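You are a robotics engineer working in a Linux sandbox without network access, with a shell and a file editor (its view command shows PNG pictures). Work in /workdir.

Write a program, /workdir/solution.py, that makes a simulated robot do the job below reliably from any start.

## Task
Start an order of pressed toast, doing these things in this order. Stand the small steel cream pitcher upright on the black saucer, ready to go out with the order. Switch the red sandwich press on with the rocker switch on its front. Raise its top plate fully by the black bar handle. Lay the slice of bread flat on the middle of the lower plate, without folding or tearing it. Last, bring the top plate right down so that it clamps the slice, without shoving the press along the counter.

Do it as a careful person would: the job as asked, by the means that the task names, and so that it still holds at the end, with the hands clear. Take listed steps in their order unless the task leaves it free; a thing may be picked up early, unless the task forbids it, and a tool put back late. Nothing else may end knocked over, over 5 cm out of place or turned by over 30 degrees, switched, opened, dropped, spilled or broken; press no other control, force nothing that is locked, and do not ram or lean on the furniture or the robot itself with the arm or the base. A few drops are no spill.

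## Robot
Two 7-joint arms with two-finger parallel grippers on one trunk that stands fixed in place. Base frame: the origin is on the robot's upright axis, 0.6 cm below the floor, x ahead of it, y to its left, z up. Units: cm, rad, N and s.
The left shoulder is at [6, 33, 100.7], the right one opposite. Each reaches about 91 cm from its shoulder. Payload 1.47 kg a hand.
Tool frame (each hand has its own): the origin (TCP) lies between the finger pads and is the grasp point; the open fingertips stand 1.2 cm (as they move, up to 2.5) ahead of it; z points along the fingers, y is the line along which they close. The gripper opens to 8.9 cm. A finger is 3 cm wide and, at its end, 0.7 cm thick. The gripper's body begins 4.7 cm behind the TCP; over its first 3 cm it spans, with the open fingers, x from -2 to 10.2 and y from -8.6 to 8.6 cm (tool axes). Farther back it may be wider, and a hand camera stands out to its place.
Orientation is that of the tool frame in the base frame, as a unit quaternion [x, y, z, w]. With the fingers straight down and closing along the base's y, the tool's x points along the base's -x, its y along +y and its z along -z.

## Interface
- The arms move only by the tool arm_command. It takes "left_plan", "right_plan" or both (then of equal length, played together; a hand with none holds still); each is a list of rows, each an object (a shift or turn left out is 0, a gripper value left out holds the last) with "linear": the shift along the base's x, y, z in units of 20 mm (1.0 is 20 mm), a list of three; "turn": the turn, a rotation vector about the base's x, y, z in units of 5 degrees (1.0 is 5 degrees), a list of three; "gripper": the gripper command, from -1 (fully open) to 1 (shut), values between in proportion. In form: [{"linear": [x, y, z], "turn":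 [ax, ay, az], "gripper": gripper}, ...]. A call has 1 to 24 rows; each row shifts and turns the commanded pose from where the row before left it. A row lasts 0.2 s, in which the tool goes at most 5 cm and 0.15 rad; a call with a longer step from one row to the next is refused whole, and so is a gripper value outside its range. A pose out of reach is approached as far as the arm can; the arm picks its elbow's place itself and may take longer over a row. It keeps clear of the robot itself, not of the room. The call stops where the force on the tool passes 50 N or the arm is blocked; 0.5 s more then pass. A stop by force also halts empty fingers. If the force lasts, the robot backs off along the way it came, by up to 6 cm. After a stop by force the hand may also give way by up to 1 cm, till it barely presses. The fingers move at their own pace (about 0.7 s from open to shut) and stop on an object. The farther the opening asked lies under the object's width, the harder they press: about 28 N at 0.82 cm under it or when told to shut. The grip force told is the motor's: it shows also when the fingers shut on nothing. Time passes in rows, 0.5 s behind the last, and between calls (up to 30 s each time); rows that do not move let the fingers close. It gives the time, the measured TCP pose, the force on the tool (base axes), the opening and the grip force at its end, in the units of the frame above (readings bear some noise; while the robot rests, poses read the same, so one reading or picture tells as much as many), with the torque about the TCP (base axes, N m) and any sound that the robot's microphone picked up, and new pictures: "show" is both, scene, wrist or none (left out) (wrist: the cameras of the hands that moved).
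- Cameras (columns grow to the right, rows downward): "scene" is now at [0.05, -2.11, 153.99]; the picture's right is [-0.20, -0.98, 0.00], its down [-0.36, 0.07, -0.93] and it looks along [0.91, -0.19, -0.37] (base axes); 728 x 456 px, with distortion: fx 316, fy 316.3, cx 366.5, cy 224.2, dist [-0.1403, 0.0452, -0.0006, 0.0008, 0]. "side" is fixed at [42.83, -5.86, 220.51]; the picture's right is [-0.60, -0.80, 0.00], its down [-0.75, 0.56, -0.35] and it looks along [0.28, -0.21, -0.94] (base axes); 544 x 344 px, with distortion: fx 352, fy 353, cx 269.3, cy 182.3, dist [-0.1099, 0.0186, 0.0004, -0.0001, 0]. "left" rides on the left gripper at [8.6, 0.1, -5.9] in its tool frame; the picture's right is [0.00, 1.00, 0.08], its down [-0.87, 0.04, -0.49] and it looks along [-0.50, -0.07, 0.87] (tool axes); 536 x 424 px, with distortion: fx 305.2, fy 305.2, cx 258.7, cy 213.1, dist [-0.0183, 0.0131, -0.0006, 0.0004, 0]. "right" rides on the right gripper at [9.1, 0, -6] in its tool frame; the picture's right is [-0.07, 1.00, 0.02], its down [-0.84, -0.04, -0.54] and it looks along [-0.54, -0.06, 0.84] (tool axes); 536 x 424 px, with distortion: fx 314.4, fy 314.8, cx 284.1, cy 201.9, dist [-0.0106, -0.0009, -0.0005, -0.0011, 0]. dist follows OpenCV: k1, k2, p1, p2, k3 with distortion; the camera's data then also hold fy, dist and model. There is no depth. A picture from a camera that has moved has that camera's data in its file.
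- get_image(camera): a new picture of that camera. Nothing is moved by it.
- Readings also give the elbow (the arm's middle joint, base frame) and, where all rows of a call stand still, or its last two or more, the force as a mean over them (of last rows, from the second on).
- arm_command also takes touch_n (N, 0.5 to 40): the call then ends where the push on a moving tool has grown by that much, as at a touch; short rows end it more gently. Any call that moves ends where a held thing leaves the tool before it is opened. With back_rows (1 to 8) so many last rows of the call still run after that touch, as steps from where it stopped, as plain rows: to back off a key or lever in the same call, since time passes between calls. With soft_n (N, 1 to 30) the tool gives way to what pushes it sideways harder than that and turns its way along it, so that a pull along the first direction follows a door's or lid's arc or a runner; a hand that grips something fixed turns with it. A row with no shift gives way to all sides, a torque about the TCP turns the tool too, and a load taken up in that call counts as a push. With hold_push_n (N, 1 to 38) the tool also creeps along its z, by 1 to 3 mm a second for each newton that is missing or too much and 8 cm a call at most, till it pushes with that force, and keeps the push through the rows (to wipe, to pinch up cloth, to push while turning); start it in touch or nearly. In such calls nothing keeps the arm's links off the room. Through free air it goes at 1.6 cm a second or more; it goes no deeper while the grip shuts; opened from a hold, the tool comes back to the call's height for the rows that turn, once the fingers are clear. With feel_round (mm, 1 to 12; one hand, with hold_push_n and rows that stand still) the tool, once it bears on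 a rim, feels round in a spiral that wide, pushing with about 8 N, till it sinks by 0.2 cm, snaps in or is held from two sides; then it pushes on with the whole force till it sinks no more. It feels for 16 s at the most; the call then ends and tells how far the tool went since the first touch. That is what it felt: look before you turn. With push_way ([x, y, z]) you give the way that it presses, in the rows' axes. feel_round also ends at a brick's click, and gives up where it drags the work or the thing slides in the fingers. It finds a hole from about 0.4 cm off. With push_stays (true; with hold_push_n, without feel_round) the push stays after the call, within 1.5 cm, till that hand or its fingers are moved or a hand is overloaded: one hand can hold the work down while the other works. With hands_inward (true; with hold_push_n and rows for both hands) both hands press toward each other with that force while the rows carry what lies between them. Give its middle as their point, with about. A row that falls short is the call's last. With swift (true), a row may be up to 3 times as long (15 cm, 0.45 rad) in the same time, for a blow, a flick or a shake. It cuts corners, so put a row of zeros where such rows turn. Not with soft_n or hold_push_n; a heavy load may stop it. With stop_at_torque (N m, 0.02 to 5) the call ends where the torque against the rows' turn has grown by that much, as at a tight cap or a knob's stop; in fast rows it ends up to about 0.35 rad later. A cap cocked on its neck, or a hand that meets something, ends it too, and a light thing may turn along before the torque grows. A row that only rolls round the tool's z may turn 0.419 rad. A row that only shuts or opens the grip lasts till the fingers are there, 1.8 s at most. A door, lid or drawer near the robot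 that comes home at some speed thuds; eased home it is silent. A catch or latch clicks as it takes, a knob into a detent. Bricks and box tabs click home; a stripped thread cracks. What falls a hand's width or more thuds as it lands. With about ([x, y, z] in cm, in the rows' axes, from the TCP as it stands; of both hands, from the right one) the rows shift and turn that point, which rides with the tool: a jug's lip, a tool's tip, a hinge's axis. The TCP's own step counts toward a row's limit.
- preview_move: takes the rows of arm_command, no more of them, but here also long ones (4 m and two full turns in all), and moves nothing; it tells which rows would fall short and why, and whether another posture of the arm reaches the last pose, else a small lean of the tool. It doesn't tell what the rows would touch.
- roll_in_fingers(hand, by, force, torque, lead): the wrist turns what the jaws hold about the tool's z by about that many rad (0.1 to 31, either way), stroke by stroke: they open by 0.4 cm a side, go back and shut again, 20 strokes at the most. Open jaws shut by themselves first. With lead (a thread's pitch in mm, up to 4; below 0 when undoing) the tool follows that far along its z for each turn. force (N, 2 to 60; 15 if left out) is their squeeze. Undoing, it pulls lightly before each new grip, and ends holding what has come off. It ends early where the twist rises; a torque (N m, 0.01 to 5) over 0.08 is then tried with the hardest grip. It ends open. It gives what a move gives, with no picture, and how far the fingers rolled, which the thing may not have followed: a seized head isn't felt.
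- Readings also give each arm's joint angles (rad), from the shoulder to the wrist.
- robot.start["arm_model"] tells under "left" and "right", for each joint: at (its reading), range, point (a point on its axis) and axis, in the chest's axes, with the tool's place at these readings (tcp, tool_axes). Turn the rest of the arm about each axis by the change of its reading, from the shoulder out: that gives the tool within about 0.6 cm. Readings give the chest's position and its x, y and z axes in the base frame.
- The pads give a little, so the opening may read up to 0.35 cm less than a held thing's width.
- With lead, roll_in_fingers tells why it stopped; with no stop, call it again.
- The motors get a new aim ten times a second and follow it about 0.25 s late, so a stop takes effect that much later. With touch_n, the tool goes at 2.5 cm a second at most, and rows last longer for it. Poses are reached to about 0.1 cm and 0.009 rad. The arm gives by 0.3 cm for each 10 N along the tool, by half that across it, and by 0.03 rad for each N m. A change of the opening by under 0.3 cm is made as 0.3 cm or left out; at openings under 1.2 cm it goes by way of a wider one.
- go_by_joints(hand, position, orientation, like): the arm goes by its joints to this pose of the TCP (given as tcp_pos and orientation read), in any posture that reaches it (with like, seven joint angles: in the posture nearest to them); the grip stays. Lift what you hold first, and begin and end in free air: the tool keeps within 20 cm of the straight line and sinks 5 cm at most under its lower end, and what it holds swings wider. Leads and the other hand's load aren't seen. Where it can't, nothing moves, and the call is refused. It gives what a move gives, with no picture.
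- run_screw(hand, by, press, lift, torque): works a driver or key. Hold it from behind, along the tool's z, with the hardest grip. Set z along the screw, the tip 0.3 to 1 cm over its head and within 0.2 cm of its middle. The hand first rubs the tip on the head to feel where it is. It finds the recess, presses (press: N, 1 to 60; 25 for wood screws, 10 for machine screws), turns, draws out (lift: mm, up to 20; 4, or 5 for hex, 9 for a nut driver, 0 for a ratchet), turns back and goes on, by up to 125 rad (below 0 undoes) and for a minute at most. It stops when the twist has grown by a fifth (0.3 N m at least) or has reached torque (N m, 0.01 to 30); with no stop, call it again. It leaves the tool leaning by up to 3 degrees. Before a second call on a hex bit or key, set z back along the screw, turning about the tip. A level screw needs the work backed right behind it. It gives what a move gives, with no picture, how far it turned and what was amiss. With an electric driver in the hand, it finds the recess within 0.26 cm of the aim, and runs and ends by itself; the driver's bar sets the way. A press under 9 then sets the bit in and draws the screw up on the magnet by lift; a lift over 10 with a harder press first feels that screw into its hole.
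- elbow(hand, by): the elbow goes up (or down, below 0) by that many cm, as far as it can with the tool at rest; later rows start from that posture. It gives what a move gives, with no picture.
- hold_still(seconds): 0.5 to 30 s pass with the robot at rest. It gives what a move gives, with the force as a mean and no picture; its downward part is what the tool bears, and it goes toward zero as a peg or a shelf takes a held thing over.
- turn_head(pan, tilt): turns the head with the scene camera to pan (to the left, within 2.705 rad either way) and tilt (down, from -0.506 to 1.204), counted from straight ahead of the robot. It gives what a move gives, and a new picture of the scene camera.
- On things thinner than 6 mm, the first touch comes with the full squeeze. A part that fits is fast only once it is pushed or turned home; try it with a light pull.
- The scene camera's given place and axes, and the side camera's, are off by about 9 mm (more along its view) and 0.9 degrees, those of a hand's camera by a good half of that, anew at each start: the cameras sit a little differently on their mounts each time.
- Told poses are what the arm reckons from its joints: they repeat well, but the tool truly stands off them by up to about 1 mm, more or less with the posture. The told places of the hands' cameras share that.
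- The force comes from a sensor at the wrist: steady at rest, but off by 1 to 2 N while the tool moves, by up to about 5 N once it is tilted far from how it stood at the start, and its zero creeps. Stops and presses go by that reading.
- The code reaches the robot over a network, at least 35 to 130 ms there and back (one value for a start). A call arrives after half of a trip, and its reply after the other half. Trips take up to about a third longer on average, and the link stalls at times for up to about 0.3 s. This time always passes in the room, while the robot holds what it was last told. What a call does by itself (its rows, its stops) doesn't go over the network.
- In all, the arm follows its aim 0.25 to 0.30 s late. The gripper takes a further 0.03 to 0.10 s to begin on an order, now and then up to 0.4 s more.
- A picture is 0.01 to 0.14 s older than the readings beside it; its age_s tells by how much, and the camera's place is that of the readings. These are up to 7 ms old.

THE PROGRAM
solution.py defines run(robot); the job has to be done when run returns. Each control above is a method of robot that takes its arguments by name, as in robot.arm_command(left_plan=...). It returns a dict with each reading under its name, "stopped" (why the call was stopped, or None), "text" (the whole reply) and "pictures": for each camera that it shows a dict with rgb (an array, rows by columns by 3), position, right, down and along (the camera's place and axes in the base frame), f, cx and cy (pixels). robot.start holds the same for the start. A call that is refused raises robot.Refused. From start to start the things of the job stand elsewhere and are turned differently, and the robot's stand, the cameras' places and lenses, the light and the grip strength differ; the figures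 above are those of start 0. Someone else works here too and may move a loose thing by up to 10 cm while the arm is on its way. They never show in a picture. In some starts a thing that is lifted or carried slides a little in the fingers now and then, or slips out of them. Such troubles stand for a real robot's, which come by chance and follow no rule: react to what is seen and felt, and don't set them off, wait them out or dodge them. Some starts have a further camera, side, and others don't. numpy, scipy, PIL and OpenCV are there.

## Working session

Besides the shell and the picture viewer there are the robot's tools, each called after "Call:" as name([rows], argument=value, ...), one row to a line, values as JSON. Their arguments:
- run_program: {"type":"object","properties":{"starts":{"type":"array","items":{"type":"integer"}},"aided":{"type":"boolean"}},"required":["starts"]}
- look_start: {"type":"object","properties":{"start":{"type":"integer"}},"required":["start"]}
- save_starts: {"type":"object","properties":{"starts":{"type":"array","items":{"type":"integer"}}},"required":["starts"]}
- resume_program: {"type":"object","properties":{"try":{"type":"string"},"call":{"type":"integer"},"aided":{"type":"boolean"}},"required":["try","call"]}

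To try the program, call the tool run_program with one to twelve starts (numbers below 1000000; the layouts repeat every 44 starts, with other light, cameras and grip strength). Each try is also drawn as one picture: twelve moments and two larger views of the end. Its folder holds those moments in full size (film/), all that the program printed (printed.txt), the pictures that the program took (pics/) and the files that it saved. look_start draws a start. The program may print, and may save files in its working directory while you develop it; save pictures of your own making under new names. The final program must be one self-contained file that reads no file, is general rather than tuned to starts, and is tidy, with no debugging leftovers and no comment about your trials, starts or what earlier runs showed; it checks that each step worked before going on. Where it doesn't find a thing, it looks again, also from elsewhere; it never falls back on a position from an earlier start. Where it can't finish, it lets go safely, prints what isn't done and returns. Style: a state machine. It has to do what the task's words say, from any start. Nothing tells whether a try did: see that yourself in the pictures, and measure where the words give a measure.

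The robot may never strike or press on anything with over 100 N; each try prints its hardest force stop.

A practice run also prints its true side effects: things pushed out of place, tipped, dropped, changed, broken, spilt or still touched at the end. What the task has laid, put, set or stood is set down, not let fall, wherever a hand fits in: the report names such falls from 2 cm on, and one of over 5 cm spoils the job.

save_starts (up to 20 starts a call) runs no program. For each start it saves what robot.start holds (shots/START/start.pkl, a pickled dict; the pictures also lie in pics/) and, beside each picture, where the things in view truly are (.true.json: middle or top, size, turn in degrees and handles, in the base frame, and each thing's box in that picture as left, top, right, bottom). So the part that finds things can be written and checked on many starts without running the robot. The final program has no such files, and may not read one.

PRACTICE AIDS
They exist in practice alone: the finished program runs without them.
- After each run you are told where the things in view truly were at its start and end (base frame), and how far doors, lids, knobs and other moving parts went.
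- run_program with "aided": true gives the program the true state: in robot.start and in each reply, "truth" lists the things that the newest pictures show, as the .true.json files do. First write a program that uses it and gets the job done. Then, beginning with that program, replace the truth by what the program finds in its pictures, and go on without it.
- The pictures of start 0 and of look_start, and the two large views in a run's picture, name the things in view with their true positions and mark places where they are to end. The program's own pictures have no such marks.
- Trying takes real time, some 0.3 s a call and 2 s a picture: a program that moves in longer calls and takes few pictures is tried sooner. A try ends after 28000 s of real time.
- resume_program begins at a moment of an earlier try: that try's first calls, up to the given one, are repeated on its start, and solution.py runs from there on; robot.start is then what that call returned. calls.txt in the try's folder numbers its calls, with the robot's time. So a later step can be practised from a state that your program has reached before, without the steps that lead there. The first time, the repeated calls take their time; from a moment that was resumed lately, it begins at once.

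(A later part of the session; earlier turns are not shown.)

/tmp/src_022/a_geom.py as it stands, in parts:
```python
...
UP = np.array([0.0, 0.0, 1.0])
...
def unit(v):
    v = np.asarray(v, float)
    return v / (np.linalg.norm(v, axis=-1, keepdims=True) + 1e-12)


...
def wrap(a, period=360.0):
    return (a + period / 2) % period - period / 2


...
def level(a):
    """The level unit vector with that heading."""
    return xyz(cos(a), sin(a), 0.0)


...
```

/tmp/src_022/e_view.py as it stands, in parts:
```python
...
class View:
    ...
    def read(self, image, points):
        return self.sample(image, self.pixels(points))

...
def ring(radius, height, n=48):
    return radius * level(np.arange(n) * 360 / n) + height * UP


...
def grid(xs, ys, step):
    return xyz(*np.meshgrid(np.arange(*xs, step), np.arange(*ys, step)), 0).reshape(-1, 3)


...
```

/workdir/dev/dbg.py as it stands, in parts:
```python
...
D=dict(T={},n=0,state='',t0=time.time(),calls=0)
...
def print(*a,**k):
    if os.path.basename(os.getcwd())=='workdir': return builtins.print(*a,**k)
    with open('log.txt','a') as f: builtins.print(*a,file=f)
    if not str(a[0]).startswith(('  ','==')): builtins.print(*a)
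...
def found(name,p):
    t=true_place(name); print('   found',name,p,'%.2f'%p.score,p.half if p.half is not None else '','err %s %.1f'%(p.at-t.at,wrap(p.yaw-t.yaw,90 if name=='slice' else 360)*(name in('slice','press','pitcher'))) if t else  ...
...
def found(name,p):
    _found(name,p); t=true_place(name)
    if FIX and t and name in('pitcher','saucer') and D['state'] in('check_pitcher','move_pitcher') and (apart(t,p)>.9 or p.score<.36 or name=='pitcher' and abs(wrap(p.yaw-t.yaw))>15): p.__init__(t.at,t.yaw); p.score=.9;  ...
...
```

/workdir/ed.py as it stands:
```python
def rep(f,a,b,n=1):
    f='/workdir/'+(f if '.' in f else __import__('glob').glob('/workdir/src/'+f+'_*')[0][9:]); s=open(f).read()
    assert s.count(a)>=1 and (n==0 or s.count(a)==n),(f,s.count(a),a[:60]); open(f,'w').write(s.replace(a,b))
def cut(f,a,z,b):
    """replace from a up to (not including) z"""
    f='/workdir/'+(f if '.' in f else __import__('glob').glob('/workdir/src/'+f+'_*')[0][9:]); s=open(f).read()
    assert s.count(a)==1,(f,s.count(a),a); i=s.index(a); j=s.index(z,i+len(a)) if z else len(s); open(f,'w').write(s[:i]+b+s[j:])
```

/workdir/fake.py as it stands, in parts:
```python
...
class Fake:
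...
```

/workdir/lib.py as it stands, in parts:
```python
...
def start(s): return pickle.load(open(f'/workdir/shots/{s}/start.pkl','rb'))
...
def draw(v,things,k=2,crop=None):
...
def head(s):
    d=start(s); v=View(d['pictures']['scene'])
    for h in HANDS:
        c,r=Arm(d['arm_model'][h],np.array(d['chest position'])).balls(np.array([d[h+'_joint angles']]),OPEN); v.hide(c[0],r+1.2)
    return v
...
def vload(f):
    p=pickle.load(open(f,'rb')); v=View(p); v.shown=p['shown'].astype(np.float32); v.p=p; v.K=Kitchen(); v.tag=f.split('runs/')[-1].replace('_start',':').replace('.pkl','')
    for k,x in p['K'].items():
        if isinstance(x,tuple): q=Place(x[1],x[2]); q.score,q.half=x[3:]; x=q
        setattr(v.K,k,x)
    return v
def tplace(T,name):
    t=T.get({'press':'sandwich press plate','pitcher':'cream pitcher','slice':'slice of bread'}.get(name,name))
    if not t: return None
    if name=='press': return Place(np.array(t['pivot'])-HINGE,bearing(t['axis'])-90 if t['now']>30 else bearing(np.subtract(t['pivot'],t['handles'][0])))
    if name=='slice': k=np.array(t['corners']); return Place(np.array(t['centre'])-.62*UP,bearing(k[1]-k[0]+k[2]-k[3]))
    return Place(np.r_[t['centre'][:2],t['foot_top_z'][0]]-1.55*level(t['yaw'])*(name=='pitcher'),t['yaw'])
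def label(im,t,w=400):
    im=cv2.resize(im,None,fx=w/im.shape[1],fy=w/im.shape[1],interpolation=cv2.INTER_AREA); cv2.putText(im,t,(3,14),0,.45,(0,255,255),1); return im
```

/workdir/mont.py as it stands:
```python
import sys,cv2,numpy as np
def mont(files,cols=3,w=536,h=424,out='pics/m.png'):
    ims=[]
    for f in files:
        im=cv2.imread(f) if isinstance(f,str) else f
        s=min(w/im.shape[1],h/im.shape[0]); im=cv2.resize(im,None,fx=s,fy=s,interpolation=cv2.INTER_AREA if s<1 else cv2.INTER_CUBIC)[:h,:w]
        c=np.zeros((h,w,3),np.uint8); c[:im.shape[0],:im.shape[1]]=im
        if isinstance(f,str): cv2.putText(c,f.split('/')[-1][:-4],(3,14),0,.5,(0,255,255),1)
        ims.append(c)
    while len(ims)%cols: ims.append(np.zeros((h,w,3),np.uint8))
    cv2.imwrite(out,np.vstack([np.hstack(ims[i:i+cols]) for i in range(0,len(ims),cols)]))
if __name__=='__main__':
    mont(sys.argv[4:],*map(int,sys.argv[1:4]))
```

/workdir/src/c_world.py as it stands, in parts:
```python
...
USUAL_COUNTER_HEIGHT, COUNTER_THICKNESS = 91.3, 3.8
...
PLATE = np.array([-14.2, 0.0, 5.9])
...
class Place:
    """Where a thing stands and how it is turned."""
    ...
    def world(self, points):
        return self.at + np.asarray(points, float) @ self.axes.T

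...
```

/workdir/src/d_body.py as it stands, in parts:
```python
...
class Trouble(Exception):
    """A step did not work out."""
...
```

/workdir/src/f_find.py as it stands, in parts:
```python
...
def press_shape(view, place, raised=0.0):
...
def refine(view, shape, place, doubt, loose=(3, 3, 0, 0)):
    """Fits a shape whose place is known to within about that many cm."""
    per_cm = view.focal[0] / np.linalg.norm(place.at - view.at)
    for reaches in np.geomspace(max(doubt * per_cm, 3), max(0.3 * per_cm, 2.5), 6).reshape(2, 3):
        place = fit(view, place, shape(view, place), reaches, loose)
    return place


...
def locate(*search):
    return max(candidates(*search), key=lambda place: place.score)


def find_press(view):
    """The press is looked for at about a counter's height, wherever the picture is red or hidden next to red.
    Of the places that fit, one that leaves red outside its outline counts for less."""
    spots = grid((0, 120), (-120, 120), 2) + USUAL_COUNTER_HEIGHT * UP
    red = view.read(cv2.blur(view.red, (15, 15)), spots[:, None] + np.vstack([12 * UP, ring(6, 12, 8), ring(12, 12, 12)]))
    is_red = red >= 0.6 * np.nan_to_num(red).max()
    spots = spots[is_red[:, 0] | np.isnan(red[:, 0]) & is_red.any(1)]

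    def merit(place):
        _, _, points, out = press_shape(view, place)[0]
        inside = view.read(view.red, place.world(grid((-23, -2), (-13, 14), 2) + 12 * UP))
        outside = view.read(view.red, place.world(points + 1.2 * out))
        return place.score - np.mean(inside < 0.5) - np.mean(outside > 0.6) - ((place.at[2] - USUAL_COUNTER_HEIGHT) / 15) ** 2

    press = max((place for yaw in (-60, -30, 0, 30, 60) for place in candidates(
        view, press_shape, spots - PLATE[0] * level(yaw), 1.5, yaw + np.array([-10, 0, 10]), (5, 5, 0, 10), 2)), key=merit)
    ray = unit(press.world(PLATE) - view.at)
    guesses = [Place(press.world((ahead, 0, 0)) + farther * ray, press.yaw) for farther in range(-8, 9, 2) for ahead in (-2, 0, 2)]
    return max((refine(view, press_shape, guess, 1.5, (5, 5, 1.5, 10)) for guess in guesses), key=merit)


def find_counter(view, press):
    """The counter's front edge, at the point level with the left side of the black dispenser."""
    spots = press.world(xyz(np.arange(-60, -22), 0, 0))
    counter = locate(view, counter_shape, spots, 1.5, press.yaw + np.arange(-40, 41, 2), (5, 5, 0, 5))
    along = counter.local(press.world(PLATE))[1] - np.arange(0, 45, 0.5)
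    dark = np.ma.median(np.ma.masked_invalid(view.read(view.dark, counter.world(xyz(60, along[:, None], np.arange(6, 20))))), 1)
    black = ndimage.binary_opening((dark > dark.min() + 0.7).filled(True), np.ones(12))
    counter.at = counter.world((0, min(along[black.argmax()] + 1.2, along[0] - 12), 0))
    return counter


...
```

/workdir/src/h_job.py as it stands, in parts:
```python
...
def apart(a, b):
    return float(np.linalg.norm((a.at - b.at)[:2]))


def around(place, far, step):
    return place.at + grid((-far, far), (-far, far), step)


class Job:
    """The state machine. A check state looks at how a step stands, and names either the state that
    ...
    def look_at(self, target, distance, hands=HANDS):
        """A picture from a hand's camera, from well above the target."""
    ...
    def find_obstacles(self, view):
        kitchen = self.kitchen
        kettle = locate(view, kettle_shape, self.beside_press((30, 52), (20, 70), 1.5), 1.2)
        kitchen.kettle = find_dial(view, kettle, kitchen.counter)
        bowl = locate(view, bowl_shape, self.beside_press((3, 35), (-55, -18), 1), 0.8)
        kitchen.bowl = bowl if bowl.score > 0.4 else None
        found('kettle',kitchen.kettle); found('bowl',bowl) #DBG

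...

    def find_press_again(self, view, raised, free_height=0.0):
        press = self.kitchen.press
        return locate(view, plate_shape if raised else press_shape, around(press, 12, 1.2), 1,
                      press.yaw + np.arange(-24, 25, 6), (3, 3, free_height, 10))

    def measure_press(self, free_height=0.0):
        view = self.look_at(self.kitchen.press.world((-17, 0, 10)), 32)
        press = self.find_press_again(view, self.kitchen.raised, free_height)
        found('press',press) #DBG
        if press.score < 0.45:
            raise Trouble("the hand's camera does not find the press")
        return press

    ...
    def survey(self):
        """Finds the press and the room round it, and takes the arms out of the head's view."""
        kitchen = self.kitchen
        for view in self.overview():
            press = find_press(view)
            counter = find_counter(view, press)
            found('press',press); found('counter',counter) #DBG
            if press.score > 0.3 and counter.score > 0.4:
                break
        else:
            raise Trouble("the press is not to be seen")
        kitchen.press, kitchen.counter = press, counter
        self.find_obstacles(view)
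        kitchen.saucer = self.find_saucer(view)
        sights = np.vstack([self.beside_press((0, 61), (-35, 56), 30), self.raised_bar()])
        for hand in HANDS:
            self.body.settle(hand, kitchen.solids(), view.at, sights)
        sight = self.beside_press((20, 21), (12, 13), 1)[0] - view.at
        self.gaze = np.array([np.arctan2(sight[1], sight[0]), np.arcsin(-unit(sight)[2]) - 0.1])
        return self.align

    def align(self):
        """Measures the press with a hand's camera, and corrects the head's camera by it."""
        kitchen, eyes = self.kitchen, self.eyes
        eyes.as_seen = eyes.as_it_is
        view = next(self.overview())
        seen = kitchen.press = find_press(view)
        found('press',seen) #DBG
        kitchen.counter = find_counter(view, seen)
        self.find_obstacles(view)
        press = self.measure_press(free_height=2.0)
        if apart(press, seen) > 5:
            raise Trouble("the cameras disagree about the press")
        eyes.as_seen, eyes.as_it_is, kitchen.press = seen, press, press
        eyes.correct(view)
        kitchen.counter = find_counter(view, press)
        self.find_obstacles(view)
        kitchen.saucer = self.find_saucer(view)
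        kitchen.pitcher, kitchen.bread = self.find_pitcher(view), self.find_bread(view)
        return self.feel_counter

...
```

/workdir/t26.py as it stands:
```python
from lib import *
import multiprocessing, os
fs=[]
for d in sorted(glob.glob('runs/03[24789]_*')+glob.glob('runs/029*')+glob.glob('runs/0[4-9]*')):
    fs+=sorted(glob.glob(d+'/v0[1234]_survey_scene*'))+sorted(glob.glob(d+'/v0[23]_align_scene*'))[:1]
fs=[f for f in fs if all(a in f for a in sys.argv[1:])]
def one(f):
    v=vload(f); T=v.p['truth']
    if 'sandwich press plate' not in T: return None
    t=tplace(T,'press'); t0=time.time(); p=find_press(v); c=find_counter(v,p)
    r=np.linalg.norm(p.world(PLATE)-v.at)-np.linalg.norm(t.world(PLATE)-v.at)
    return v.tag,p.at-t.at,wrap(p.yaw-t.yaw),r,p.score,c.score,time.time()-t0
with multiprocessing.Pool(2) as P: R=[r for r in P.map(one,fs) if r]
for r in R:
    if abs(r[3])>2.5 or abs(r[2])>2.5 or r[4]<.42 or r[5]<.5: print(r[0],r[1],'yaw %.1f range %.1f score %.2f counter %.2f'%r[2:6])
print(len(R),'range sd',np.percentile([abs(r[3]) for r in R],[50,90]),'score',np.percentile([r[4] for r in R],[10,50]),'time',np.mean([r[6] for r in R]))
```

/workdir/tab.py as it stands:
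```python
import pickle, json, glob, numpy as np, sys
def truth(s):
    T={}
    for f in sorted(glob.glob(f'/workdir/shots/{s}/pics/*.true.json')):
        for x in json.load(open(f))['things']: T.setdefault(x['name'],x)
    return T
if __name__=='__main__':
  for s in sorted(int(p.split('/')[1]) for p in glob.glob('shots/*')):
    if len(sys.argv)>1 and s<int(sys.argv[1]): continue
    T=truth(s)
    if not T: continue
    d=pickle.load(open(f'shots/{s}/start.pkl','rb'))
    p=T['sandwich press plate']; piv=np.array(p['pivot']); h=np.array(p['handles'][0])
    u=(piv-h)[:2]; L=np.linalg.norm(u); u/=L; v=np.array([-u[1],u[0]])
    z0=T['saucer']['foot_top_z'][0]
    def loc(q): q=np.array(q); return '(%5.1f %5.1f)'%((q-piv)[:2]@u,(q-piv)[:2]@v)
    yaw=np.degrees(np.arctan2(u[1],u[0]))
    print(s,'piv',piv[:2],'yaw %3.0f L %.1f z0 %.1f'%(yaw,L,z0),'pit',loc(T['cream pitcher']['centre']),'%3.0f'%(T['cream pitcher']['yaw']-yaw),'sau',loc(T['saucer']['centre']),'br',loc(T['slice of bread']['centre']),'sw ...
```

```bash
cd /workdir && export OMP_NUM_THREADS=1 OPENBLAS_NUM_THREADS=1; python3 - <<'E'
from ed import *
cut('f','    press = max((place for yaw in (-60','def find_counter(','''    def best_near(press):
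        ray = unit(press.world(PLATE) - view.at)
        guesses = [Place(press.world((ahead, 0, 0)) + farther * ray, press.yaw) for farther in range(-8, 9, 2) for ahead in (-2, 0, 2)]
        return max((refine(view, press_shape, guess, 1.5, (5, 5, 1.5, 10)) for guess in guesses), key=merit)

    return max((best_near(locate(view, press_shape, spots - PLATE[0] * level(yaw), 1.5, yaw + np.array([-10, 0, 10]), (5, 5, 0, 10), 2))
                for yaw in (-60, -30, 0, 30, 60)), key=merit)


''')
E
python3 t26.py; cat > t27.py <<'E'
from lib import *
ims=[]
for g in sys.argv[1:]:
  for f in sorted(glob.glob('runs/'+g+'*')):
    v=vload(f); P=find_press(v)
    ims.append(label(draw(v,[P.world(o[2]) for o in press_shape(v,P)],3,80),v.tag,400))
mont(ims,3,400,340)
E
python3 t27.py '038_start24/v0[1234]' '039_start66/v0[13]'
```

```text
029:57/v02_align_scene [ 2.04 -0.66 -1.47] yaw -0.1 range 2.6 score 0.56 counter 0.99
038:22/v01_survey_scene [ 0.1  -0.64  1.73] yaw -0.1 range -0.5 score 0.42 counter 0.84
038:22/v03_survey_scene [ 0.28 -0.74  1.65] yaw 0.3 range -0.3 score 0.40 counter 0.84
038:24/v01_survey_scene [ 8.82 13.18 -0.79] yaw 89.2 range 12.4 score 0.28 counter 0.10
038:24/v02_survey_scene [ 4.68 -1.6  -0.48] yaw 0.2 range 3.9 score 0.33 counter 0.84
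038:24/v03_survey_scene [ 3.56 -2.34 -1.92] yaw 0.7 range 4.6 score 0.18 counter 0.61
038:24/v04_survey_scene [ 7.62 13.74  0.28] yaw 89.1 range 10.9 score 0.27 counter 0.08
039:22/v01_survey_scene [ 0.47 -0.83  1.53] yaw 0.6 range -0.1 score 0.40 counter 0.84
039:66/v01_survey_scene [-1.96  1.1  -0.06] yaw 0.2 range -1.5 score 0.32 counter 0.83
039:66/v02_survey_scene [ 0.98 -1.42 -1.97] yaw 0.7 range 2.6 score 0.40 counter 0.76
039:66/v03_survey_scene [-6.2  81.12  1.31] yaw 89.9 range -27.6 score 0.22 counter 0.11
039:66/v04_survey_scene [ 0.19 -0.88 -2.4 ] yaw 0.2 range 2.1 score 0.33 counter 0.84
116 range sd [0.9  2.05] score [0.47 0.59] time 4.136152285954048
```

View /workdir/pics/m.png

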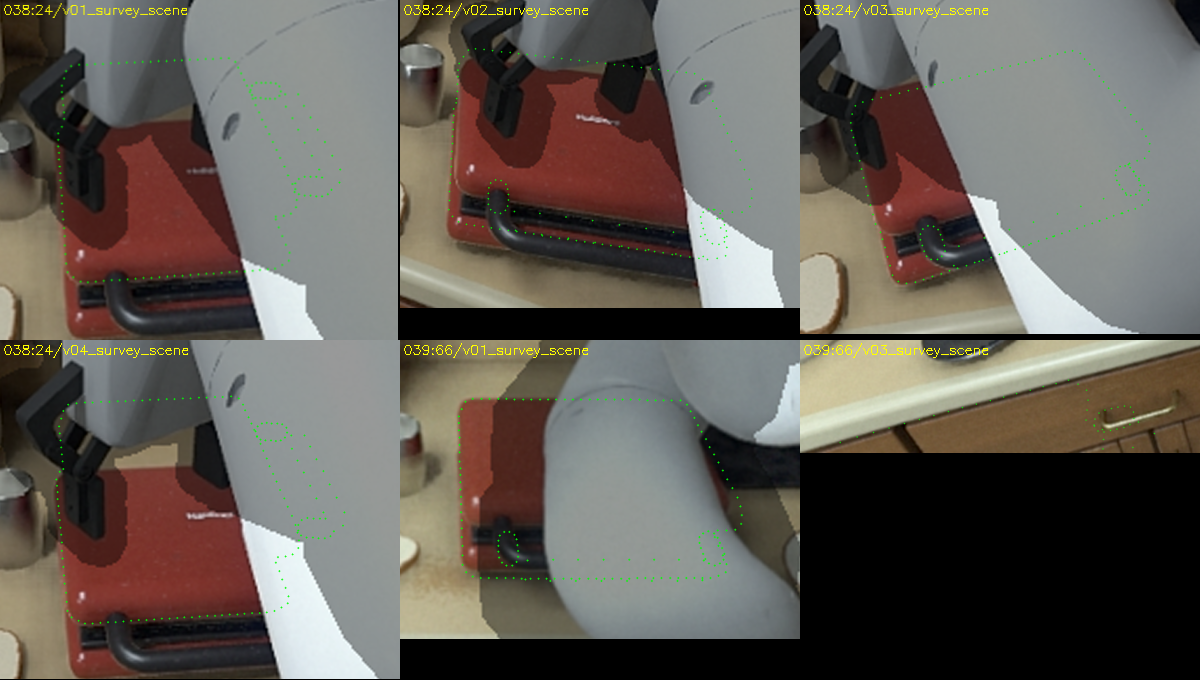

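```bash
cd /workdir && export OMP_NUM_THREADS=1 OPENBLAS_NUM_THREADS=1; python3 - <<'E'
from ed import *
cut('f','def find_press(view):','def find_counter(','''def press_merit(view, press):
    """How well the shut press fits at a place: its outline lies on edges, with red inside it and none outside."""
    _, _, points, out = press_shape(view, press)[0]
    inside = view.read(view.red, press.world(grid((-23, -2), (-13, 14), 2) + 12 * UP))
    outside = view.read(view.red, press.world(points + 1.2 * out))
    return press.score - np.mean(inside < 0.5) - np.mean(outside > 0.6) - ((press.at[2] - USUAL_COUNTER_HEIGHT) / 15) ** 2


def range_press(view, press):
    """Tries the shut press nearer and farther along the line of sight, since its height is not yet known."""
    ray = unit(press.world(PLATE) - view.at)
    guesses = [Place(press.world((ahead, 0, 0)) + rise * ray / ray[2], press.yaw) for rise in range(-4, 5) for ahead in (-2, 0, 2)]
    return max((refine(view, press_shape, guess, 1.5, (5, 5, 1.5, 10)) for guess in guesses), key=lambda place: press_merit(view, place))


def find_press(view):
    """The press, and the counter's edge in front of it. The press is looked for at about
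    a counter's height, wherever the picture is red or is hidden next to red."""
    spots = grid((0, 120), (-120, 120), 2) + USUAL_COUNTER_HEIGHT * UP
    red = view.read(cv2.blur(view.red, (15, 15)), spots[:, None] + np.vstack([12 * UP, ring(6, 12, 8), ring(12, 12, 12)]))
    is_red = red >= 0.6 * np.nan_to_num(red).max()
    spots = spots[is_red[:, 0] | np.isnan(red[:, 0]) & is_red.any(1)]
    places = [range_press(view, locate(view, press_shape, spots - PLATE[0] * level(yaw), 1.5, yaw + np.array([-10, 0, 10]), (5, 5, 0, 10), 2))
              for yaw in (-60, -30, 0, 30, 60)]
    return max(((press, find_counter(view, press)) for press in places), key=lambda pair: press_merit(view, pair[0]) + pair[1].score / 2)


''')
rep('h','''            press = find_press(view)
            counter = find_counter(view, press)
''','''            press, counter = find_press(view)
''')
rep('h','if press.score > 0.3 and counter.score > 0.4:','if press.score > 0.15 and 2 * press.score + counter.score > 1.15:')
rep('h','''        seen = kitchen.press = find_press(view)
        found('press',seen) #DBG
        kitchen.counter = find_counter(view, seen)
        self.find_obstacles(view)
        press = self.measure_press(free_height=2.0)
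        if apart(press, seen) > 5:
            raise Trouble("the cameras disagree about the press")
''','''        kitchen.press, kitchen.counter = find_press(view)
        found('press',kitchen.press) #DBG
        self.find_obstacles(view)
        seen, press = kitchen.press, self.measure_press(height_known=False)
        if apart(press, seen) > 5:
            seen = refine(view, press_shape, press, 3, (2, 2, 2, 3))
            if seen.score < 0.3:
                raise Trouble("the cameras disagree about the press")
''')
rep('h','''    def find_press_again(self, view, raised, free_height=0.0):''','''    def find_press_again(self, view, raised):''')
rep('h','(3, 3, free_height, 10))','(3, 3, 0, 10))')
rep('h','''    def measure_press(self, free_height=0.0):
        view = self.look_at(self.kitchen.press.world((-17, 0, 10)), 32)
        press = self.find_press_again(view, self.kitchen.raised, free_height)
''','''    def measure_press(self, height_known=True):
        view = self.look_at(self.kitchen.press.world((-17, 0, 10)), 32)
        press = self.find_press_again(view, self.kitchen.raised)
        if not height_known:
            press = range_press(view, press)
''')
E
sed -i 's/p=find_press(v); c=find_counter(v,p)/p,c=find_press(v)/' t26.py; python3 t26.py; cat > t28.py <<'E'
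from lib import *
import multiprocessing, os
fs=[]
for d in sorted(glob.glob('runs/03[24789]_*')+glob.glob('runs/029*')+glob.glob('runs/0[4-9]*')):
    fs+=sorted(glob.glob(d+'/v0?_align_[lr]*'))[:1]
def one(f):
    v=vload(f); T=v.p['truth']; K=v.K
    if 'sandwich press plate' not in T: return None
    t=tplace(T,'press')
    L=lambda h: locate(v, press_shape, around(K.press, 12, 1.2), 1, K.press.yaw + np.arange(-24, 25, 6), (3, 3, h, 10))
    a=L(2.0); b=range_press(v,L(0))
    return v.tag,np.r_[a.at-t.at,wrap(a.yaw-t.yaw),a.score],np.r_[b.at-t.at,wrap(b.yaw-t.yaw),b.score]
with multiprocessing.Pool(2) as P: R=[r for r in P.map(one,fs) if r]
for r in R:
    if max(abs(r[1][:4]).max(),abs(r[2][:4]).max())>.7 or min(r[1][4],r[2][4])<.5: print(*r)
for k in(1,2): print(np.percentile(np.abs([r[k] for r in R]),[10,50,90],axis=0))
E
python3 t28.py
```

```text
029:57/v02_align_scene [ 2.42 -0.76 -1.77] yaw -0.3 range 3.1 score 0.56 counter 0.99
038:22/v01_survey_scene [ 0.18 -0.71  1.66] yaw -0.0 range -0.4 score 0.41 counter 0.84
038:22/v03_survey_scene [ 0.2  -0.63  1.72] yaw 0.1 range -0.5 score 0.42 counter 0.84
038:24/v01_survey_scene [ 9.45 -5.82 -1.01] yaw -0.9 range 9.4 score 0.24 counter 0.77
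038:24/v02_survey_scene [ 4.68 -1.6  -0.48] yaw 0.2 range 3.9 score 0.33 counter 0.84
038:24/v03_survey_scene [ 2.34 -1.84 -0.71] yaw 0.3 range 2.8 score 0.17 counter 0.60
038:24/v04_survey_scene [ 4.73 -3.29 -0.86] yaw -1.1 range 5.1 score 0.33 counter 0.82
039:22/v01_survey_scene [ 0.2  -0.67  1.71] yaw 0.3 range -0.4 score 0.40 counter 0.84
039:66/v01_survey_scene [ 0.4  -1.47 -2.31] yaw 0.1 range 2.6 score 0.34 counter 0.82
039:66/v02_survey_scene [ 0.73 -1.15 -1.7 ] yaw 0.7 range 2.1 score 0.40 counter 0.76
039:66/v03_survey_scene [-5.98 80.88  0.88] yaw 89.9 range -27.2 score 0.22 counter 0.09
039:66/v04_survey_scene [ 0.12 -0.81 -2.35] yaw 0.2 range 2.0 score 0.33 counter 0.84
116 range sd [0.88 1.99] score [0.47 0.59] time 4.664949065652387
038:21/v03_align_left [ 0.   -0.5   0.09 -0.83  0.76] [-0.   -0.49  0.1  -0.84  0.76]
039:22/v04_align_right [ 0.26 -1.38 -1.4  -0.41  0.4 ] [ 0.23 -0.27 -0.01 -0.26  0.54]
[[0.03 0.03 0.01 0.03 0.65]
 [0.1  0.16 0.09 0.23 0.72]
 [0.21 0.37 0.25 0.52 0.78]]
[[0.03 0.06 0.01 0.03 0.66]
 [0.1  0.16 0.08 0.25 0.72]
 [0.21 0.36 0.24 0.55 0.79]]
```

Call:
save_starts(starts=[110,154,198,242,286,330,68,112,156,200,244,288,92,93,96,97,103,106,107,111])

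```text
shots/110: start.pkl, pics/000_scene.true.json, pics/000_right.true.json, pics/000_left.true.json, pics/000_side.true.json
shots/154: start.pkl, pics/000_scene.true.json, pics/000_right.true.json, pics/000_left.true.json, pics/000_side.true.json
shots/198: start.pkl, pics/000_scene.true.json, pics/000_right.true.json, pics/000_left.true.json, pics/000_side.true.json
shots/242: start.pkl, pics/000_scene.true.json, pics/000_right.true.json, pics/000_left.true.json, pics/000_side.true.json
shots/286: start.pkl, pics/000_scene.true.json, pics/000_right.true.json, pics/000_left.true.json, pics/000_side.true.json
shots/330: start.pkl, pics/000_scene.true.json, pics/000_right.true.json, pics/000_left.true.json, pics/000_side.true.json
shots/68: start.pkl, pics/000_scene.true.json, pics/000_right.true.json, pics/000_left.true.json, pics/000_side.true.json
shots/112: start.pkl, pics/000_scene.true.json, pics/000_right.true.json, pics/000_left.true.json, pics/000_side.true.json
shots/156: start.pkl, pics/000_scene.true.json, pics/000_right.true.json, pics/000_left.true.json, pics/000_side.true.json
shots/200: start.pkl, pics/000_scene.true.json, pics/000_right.true.json, pics/000_left.true.json, pics/000_side.true.json
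shots/244: start.pkl, pics/000_scene.true.json, pics/000_right.true.json, pics/000_left.true.json, pics/000_side.true.json
shots/288: start.pkl, pics/000_scene.true.json, pics/000_right.true.json, pics/000_left.true.json, pics/000_side.true.json
shots/92: start.pkl, pics/000_scene.true.json, pics/000_right.true.json, pics/000_left.true.json, pics/000_side.true.json
shots/93: start.pkl, pics/000_scene.true.json, pics/000_right.true.json, pics/000_left.true.json, pics/000_side.true.json
shots/96: start.pkl, pics/000_scene.true.json, pics/000_right.true.json, pics/000_left.true.json, pics/000_side.true.json
shots/97: start.pkl, pics/000_scene.true.json, pics/000_right.true.json, pics/000_left.true.json, pics/000_side.true.json
shots/103: start.pkl, pics/000_scene.true.json, pics/000_right.true.json, pics/000_left.true.json, pics/000_side.true.json
shots/106: start.pkl, pics/000_scene.true.json, pics/000_right.true.json, pics/000_left.true.json, pics/000_side.true.json
shots/107: start.pkl, pics/000_scene.true.json, pics/000_right.true.json, pics/000_left.true.json, pics/000_side.true.json
shots/111: start.pkl, pics/000_scene.true.json, pics/000_right.true.json, pics/000_left.true.json, pics/000_side.true.json
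```

Call:
save_starts(starts=[136,137,140,141,147,150,151,155,180,181,184,185,191,194,195,199,64,108,374,418])

```text
shots/136: start.pkl, pics/000_scene.true.json, pics/000_right.true.json, pics/000_left.true.json, pics/000_side.true.json
shots/137: start.pkl, pics/000_scene.true.json, pics/000_right.true.json, pics/000_left.true.json, pics/000_side.true.json
shots/140: start.pkl, pics/000_scene.true.json, pics/000_right.true.json, pics/000_left.true.json, pics/000_side.true.json
shots/141: start.pkl, pics/000_scene.true.json, pics/000_right.true.json, pics/000_left.true.json, pics/000_side.true.json
shots/147: start.pkl, pics/000_scene.true.json, pics/000_right.true.json, pics/000_left.true.json, pics/000_side.true.json
shots/150: start.pkl, pics/000_scene.true.json, pics/000_right.true.json, pics/000_left.true.json, pics/000_side.true.json
shots/151: start.pkl, pics/000_scene.true.json, pics/000_right.true.json, pics/000_left.true.json, pics/000_side.true.json
shots/155: start.pkl, pics/000_scene.true.json, pics/000_right.true.json, pics/000_left.true.json, pics/000_side.true.json
shots/180: start.pkl, pics/000_scene.true.json, pics/000_right.true.json, pics/000_left.true.json, pics/000_side.true.json
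shots/181: start.pkl, pics/000_scene.true.json, pics/000_right.true.json, pics/000_left.true.json, pics/000_side.true.json
shots/184: start.pkl, pics/000_scene.true.json, pics/000_right.true.json, pics/000_left.true.json, pics/000_side.true.json
shots/185: start.pkl, pics/000_scene.true.json, pics/000_right.true.json, pics/000_left.true.json, pics/000_side.true.json
shots/191: start.pkl, pics/000_scene.true.json, pics/000_right.true.json, pics/000_left.true.json, pics/000_side.true.json
shots/194: start.pkl, pics/000_scene.true.json, pics/000_right.true.json, pics/000_left.true.json, pics/000_side.true.json
shots/195: start.pkl, pics/000_scene.true.json, pics/000_right.true.json, pics/000_left.true.json, pics/000_side.true.json
shots/199: start.pkl, pics/000_scene.true.json, pics/000_right.true.json, pics/000_left.true.json, pics/000_side.true.json
shots/64: start.pkl, pics/000_scene.true.json, pics/000_right.true.json, pics/000_left.true.json, pics/000_side.true.json
shots/108: start.pkl, pics/000_scene.true.json, pics/000_right.true.json, pics/000_left.true.json, pics/000_side.true.json
shots/374: start.pkl, pics/000_scene.true.json, pics/000_right.true.json, pics/000_left.true.json, pics/000_side.true.json
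shots/418: start.pkl, pics/000_scene.true.json, pics/000_right.true.json, pics/000_left.true.json, pics/000_side.true.json
```

```bash
cd /workdir && export OMP_NUM_THREADS=1 OPENBLAS_NUM_THREADS=1; cat > t29.py <<'E'
from lib import *
from fake import Fake
import multiprocessing, io, contextlib, os
exec(open('/workdir/dev/dbg.py').read())
keep=lambda *a:None
def one(s):
    out=io.StringIO()
    with contextlib.redirect_stdout(out):
        f=Fake(s); j=Job(f); D['job']=j; D['T']=truth(s); v=head(s); j.overview=lambda:iter([v])
        try: j.survey()
        except Trouble as e: print('TROUBLE',e)
    L=out.getvalue().split('\n')
    g=lambda w:[l for l in L if w in l]
    return '%3d(%2d) press%s | counter%s | %s %s'%(s,s%44,g('found press')[0].split('>')[1],g('found counter')[0].split('>')[1],[' '.join(l.split()[3:5]) for l in g('rest ')],g('TROUBLE')+g('no route')[:1] or '')
with multiprocessing.Pool(2) as P:
    for o in P.imap(one,[int(a) for a in sys.argv[1:]] or sorted((int(d) for d in os.listdir('shots') if int(d)>19),key=lambda s:s%44)): print(o)
E
python3 t29.py
```

```text
multiprocessing.pool.RemoteTraceback: 
"""
Traceback (most recent call last):
  File "/workdir/t29.py", line 10, in one
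    try: j.survey()
         ~~~~~~~~^^
  File "/workdir/src/h_job.py", line 192, in survey
    found('press',press); found('counter',counter) #DBG
    ^^^^^
NameError: name 'found' is not defined. Did you mean: 'round'?
"""

The above exception was the direct cause of the following exception:

Traceback (most recent call last):
  File "/workdir/t29.py", line 16, in <module>
    for o in P.imap(one,[int(a) for a in sys.argv[1:]] or sorted((int(d) for d in os.listdir('shots') if int(d)>19),key=lambda s:s%44)): print(o)
             ~~~~~~^^^^^^^^^^^^^^^^^^^^^^^^^^^^^^^^^^^^^^^^^^^^^^^^^^^^^^^^^^^^^^^^^^^^^^^^^^^^^^^^^^^^^^^^^^^^^^^^^^^^^^^^^^^^^^^^^^^^
NameError: name 'found' is not defined
```

```bash
cd /workdir && export OMP_NUM_THREADS=1 OPENBLAS_NUM_THREADS=1; sed -i "s/^keep=lambda \*a:None/import lib; lib.found=found/" t29.py; python3 t29.py
```

```text
180( 4) press 0.59  err [-0.07 -0.75  0.72] -0.8 | counter 0.86   | ['31.2 11.9', '3.3 10.1'] 
136( 4) press 0.63  err [ 1.31  1.06 -0.2 ] 0.8 | counter 0.87   | ['30.3 12.8', '5.1 13.2'] 
 92( 4) press 0.52  err [-1.    0.17  2.71] -0.1 | counter 0.78   | ['30.8 9.9', '10.2 7.9'] 
181( 5) press 0.61  err [ 0.93 -0.11 -0.07] -0.3 | counter 0.89   | ['29.6 13.6', '3.2 7.7'] 
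 93( 5) press 0.62  err [-0.76 -1.58 -0.78] -0.3 | counter 0.87   | ['31.0 14.1', '8.1 9.4'] 
137( 5) press 0.56  err [ 0.22  0.53 -2.66] 0.4 | counter 0.86   | ['30.5 16.1', '3.2 13.5'] 
184( 8) press 0.33  err [-0.88 -0.89  0.39] -0.3 | counter 0.77   | ['31.2 11.9', '2.5 9.9'] 
 96( 8) press 0.51  err [-0.43 -0.76  0.76] -0.3 | counter 0.92   | ['32.2 11.6', '8.8 8.1'] 
140( 8) press 0.53  err [ 0.96 -1.29  0.18] -0.1 | counter 0.82   | ['32.6 12.1', '9.5 8.0'] 
 97( 9) press 0.32  err [-0.53 -0.11  0.82] -0.0 | counter 0.75   | ['33.2 11.5', '3.1 7.2'] 
141( 9) press 0.46  err [-0.24 -1.99 -2.02] -0.4 | counter 0.84   | ['33.9 14.3', '3.0 8.7'] 
185( 9) press 0.49  err [ 1.52 -0.84 -0.55] 0.5 | counter 0.83   | ['33.7 12.9', '2.8 8.8'] 
147(15) press 0.50  err [ 0.81 -0.16  0.17] 0.5 | counter 0.81   | ['35.0 13.6', '4.5 6.4'] 
103(15) press 0.52  err [ 1.08 -0.81 -0.81] -0.2 | counter 0.82   | ['34.2 14.6', '5.9 7.5'] 
191(15) press 0.58  err [ 1.35  0.15 -0.5 ] -0.9 | counter 0.80   | ['34.1 14.3', '2.9 11.0'] 
194(18) press 0.51  err [ 0.02 -1.31 -1.12] -0.1 | counter 0.83   | ['32.7 15.0', '2.6 8.4'] 
106(18) press 0.51  err [-0.23 -0.49 -0.77] -0.1 | counter 0.84   | ['33.6 14.7', '-0.8 11.5'] 
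150(18) press 0.53  err [ 0.26 -1.36  1.08] -0.3 | counter 0.83   | ['34.4 12.8', '2.8 6.2'] 
151(19) press 0.70  err [ 1.19 -0.57 -0.54] -0.2 | counter 1.00   | ['12.0 14.9', '27.7 11.9'] 
195(19) press 0.67  err [ 1.14  1.88 -3.54] 1.1 | counter 0.99   | ['11.2 14.9', '32.2 13.3'] 
107(19) press 0.69  err [1.32 0.8  0.82] 0.6 | counter 0.96   | ['12.6 14.9', '27.8 11.2'] 
 64(20) press 0.57  err [-0.79 -0.2   0.01] -1.1 | counter 0.98   | ['25.7 12.3', '7.2 6.9'] 
108(20) press 0.66  err [-0.28  0.61 -1.07] 0.1 | counter 1.00   | ['26.1 13.5', '3.9 9.2'] 
418(22) press 0.19  err [ 9.25 94.16  0.69] 90.4 | counter 0.19   | [] ['TROUBLE the press is not to be seen']
286(22) press 0.51  err [ 0.7  -2.15  0.03] 0.4 | counter 0.84   | ['34.9 12.1', '3.6 10.9'] 
330(22) press 0.19  err [ 4.22 60.98 -1.99] -0.8 | counter 0.53   | [] ['TROUBLE the press is not to be seen']
374(22) press 0.21  err [-13.86  71.23   0.13] 89.4 | counter 0.16   | [] ['TROUBLE the press is not to be seen']
242(22) press 0.35  err [-0.91 -0.92 -0.2 ] -1.1 | counter 0.83   | ['34.5 12.3', '2.0 6.0'] 
110(22) press 0.28  err [-8.84 53.65  2.1 ] -0.8 | counter 0.26   | [] ['TROUBLE the press is not to be seen']
154(22) press 0.43  err [-1.44  0.47  0.31] -1.0 | counter 0.84   | ['33.6 11.8', '2.7 7.5'] 
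198(22) press 0.42  err [ 1.06  0.44 -1.19] 0.1 | counter 0.83   | ['33.4 13.3', '1.4 11.0'] 
199(23) press 0.58  err [ 1.14 -0.21  0.82] -1.2 | counter 0.90   | ['7.9 18.5', '20.7 9.9'] 
111(23) press 0.53  err [ 0.69  2.8  -0.29] 2.0 | counter 0.90   | ['7.7 17.1', '18.5 11.8'] 
155(23) press 0.62  err [ 2.2  -1.37 -0.63] -0.8 | counter 0.89   | ['9.0 17.6', '26.2 11.6'] 
156(24) press 0.57  err [-0.91  0.36 -0.63] -0.6 | counter 0.87   | ['31.4 12.8', '4.5 11.0'] 
 68(24) press 0.61  err [-0.93 -1.42 -0.01] -0.5 | counter 0.90   | ['31.8 12.2', '4.5 13.2'] 
112(24) press 0.30  err [ 7.32 -4.77 -0.66] 0.2 | counter 0.84   | ['29.9 12.9', '2.6 4.0'] 
200(24) press 0.58  err [-0.31 -0.39  0.33] -0.8 | counter 0.89   | ['30.3 11.9', '1.4 5.2'] 
288(24) press 0.39  err [ 1.47 -1.78 -0.6 ] -0.7 | counter 0.95   | ['32.0 12.8', '5.5 11.0'] 
244(24) press 0.24  err [-0.08 -0.8  -1.12] -0.2 | counter 0.73   | ['31.7 13.3', '2.7 3.7'] 
```

```bash
cd /workdir && export OMP_NUM_THREADS=1 OPENBLAS_NUM_THREADS=1; python3 - <<'E'
from lib import *
ims=[]
for s in (418,330,374,110):
    d=start(s); v=head(s); print(s,np.array(d['right_joint angles']),d['right_elbow'],d['right_tcp_pos'],d['head pan, tilt'],v.at)
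    ims+= [label(draw(v,[],1),str(s),500),label(d['pictures']['right']['rgb'][:,:,::-1].copy(),'',396)]
mont(ims,4,500,316)
E
```

```text
418 [-0.91 -0.65  0.45  1.74  0.29  1.99  2.72] [-0.89, -20.51, 126.79] [32.69, -33.05, 122.98] [-0.796, 0.471] [ -3.    -7.36 153.06]
330 [-0.91 -0.65  0.45  1.74  0.29  1.99  2.72] [-0.89, -20.5, 126.8] [32.68, -33.02, 122.93] [-0.595, 0.667] [ -2.24  -5.4  151.11]
374 [-0.91 -0.65  0.45  1.74  0.29  1.99  2.72] [-0.92, -20.5, 126.82] [32.69, -33.05, 122.94] [-0.836, 0.623] [ -3.62  -7.27 151.53]
110 [-0.9  -0.65  0.45  1.74  0.29  1.99  2.72] [-0.9, -20.51, 126.81] [32.7, -33.01, 122.95] [-0.841, 0.553] [ -3.49  -7.5  152.23]
```

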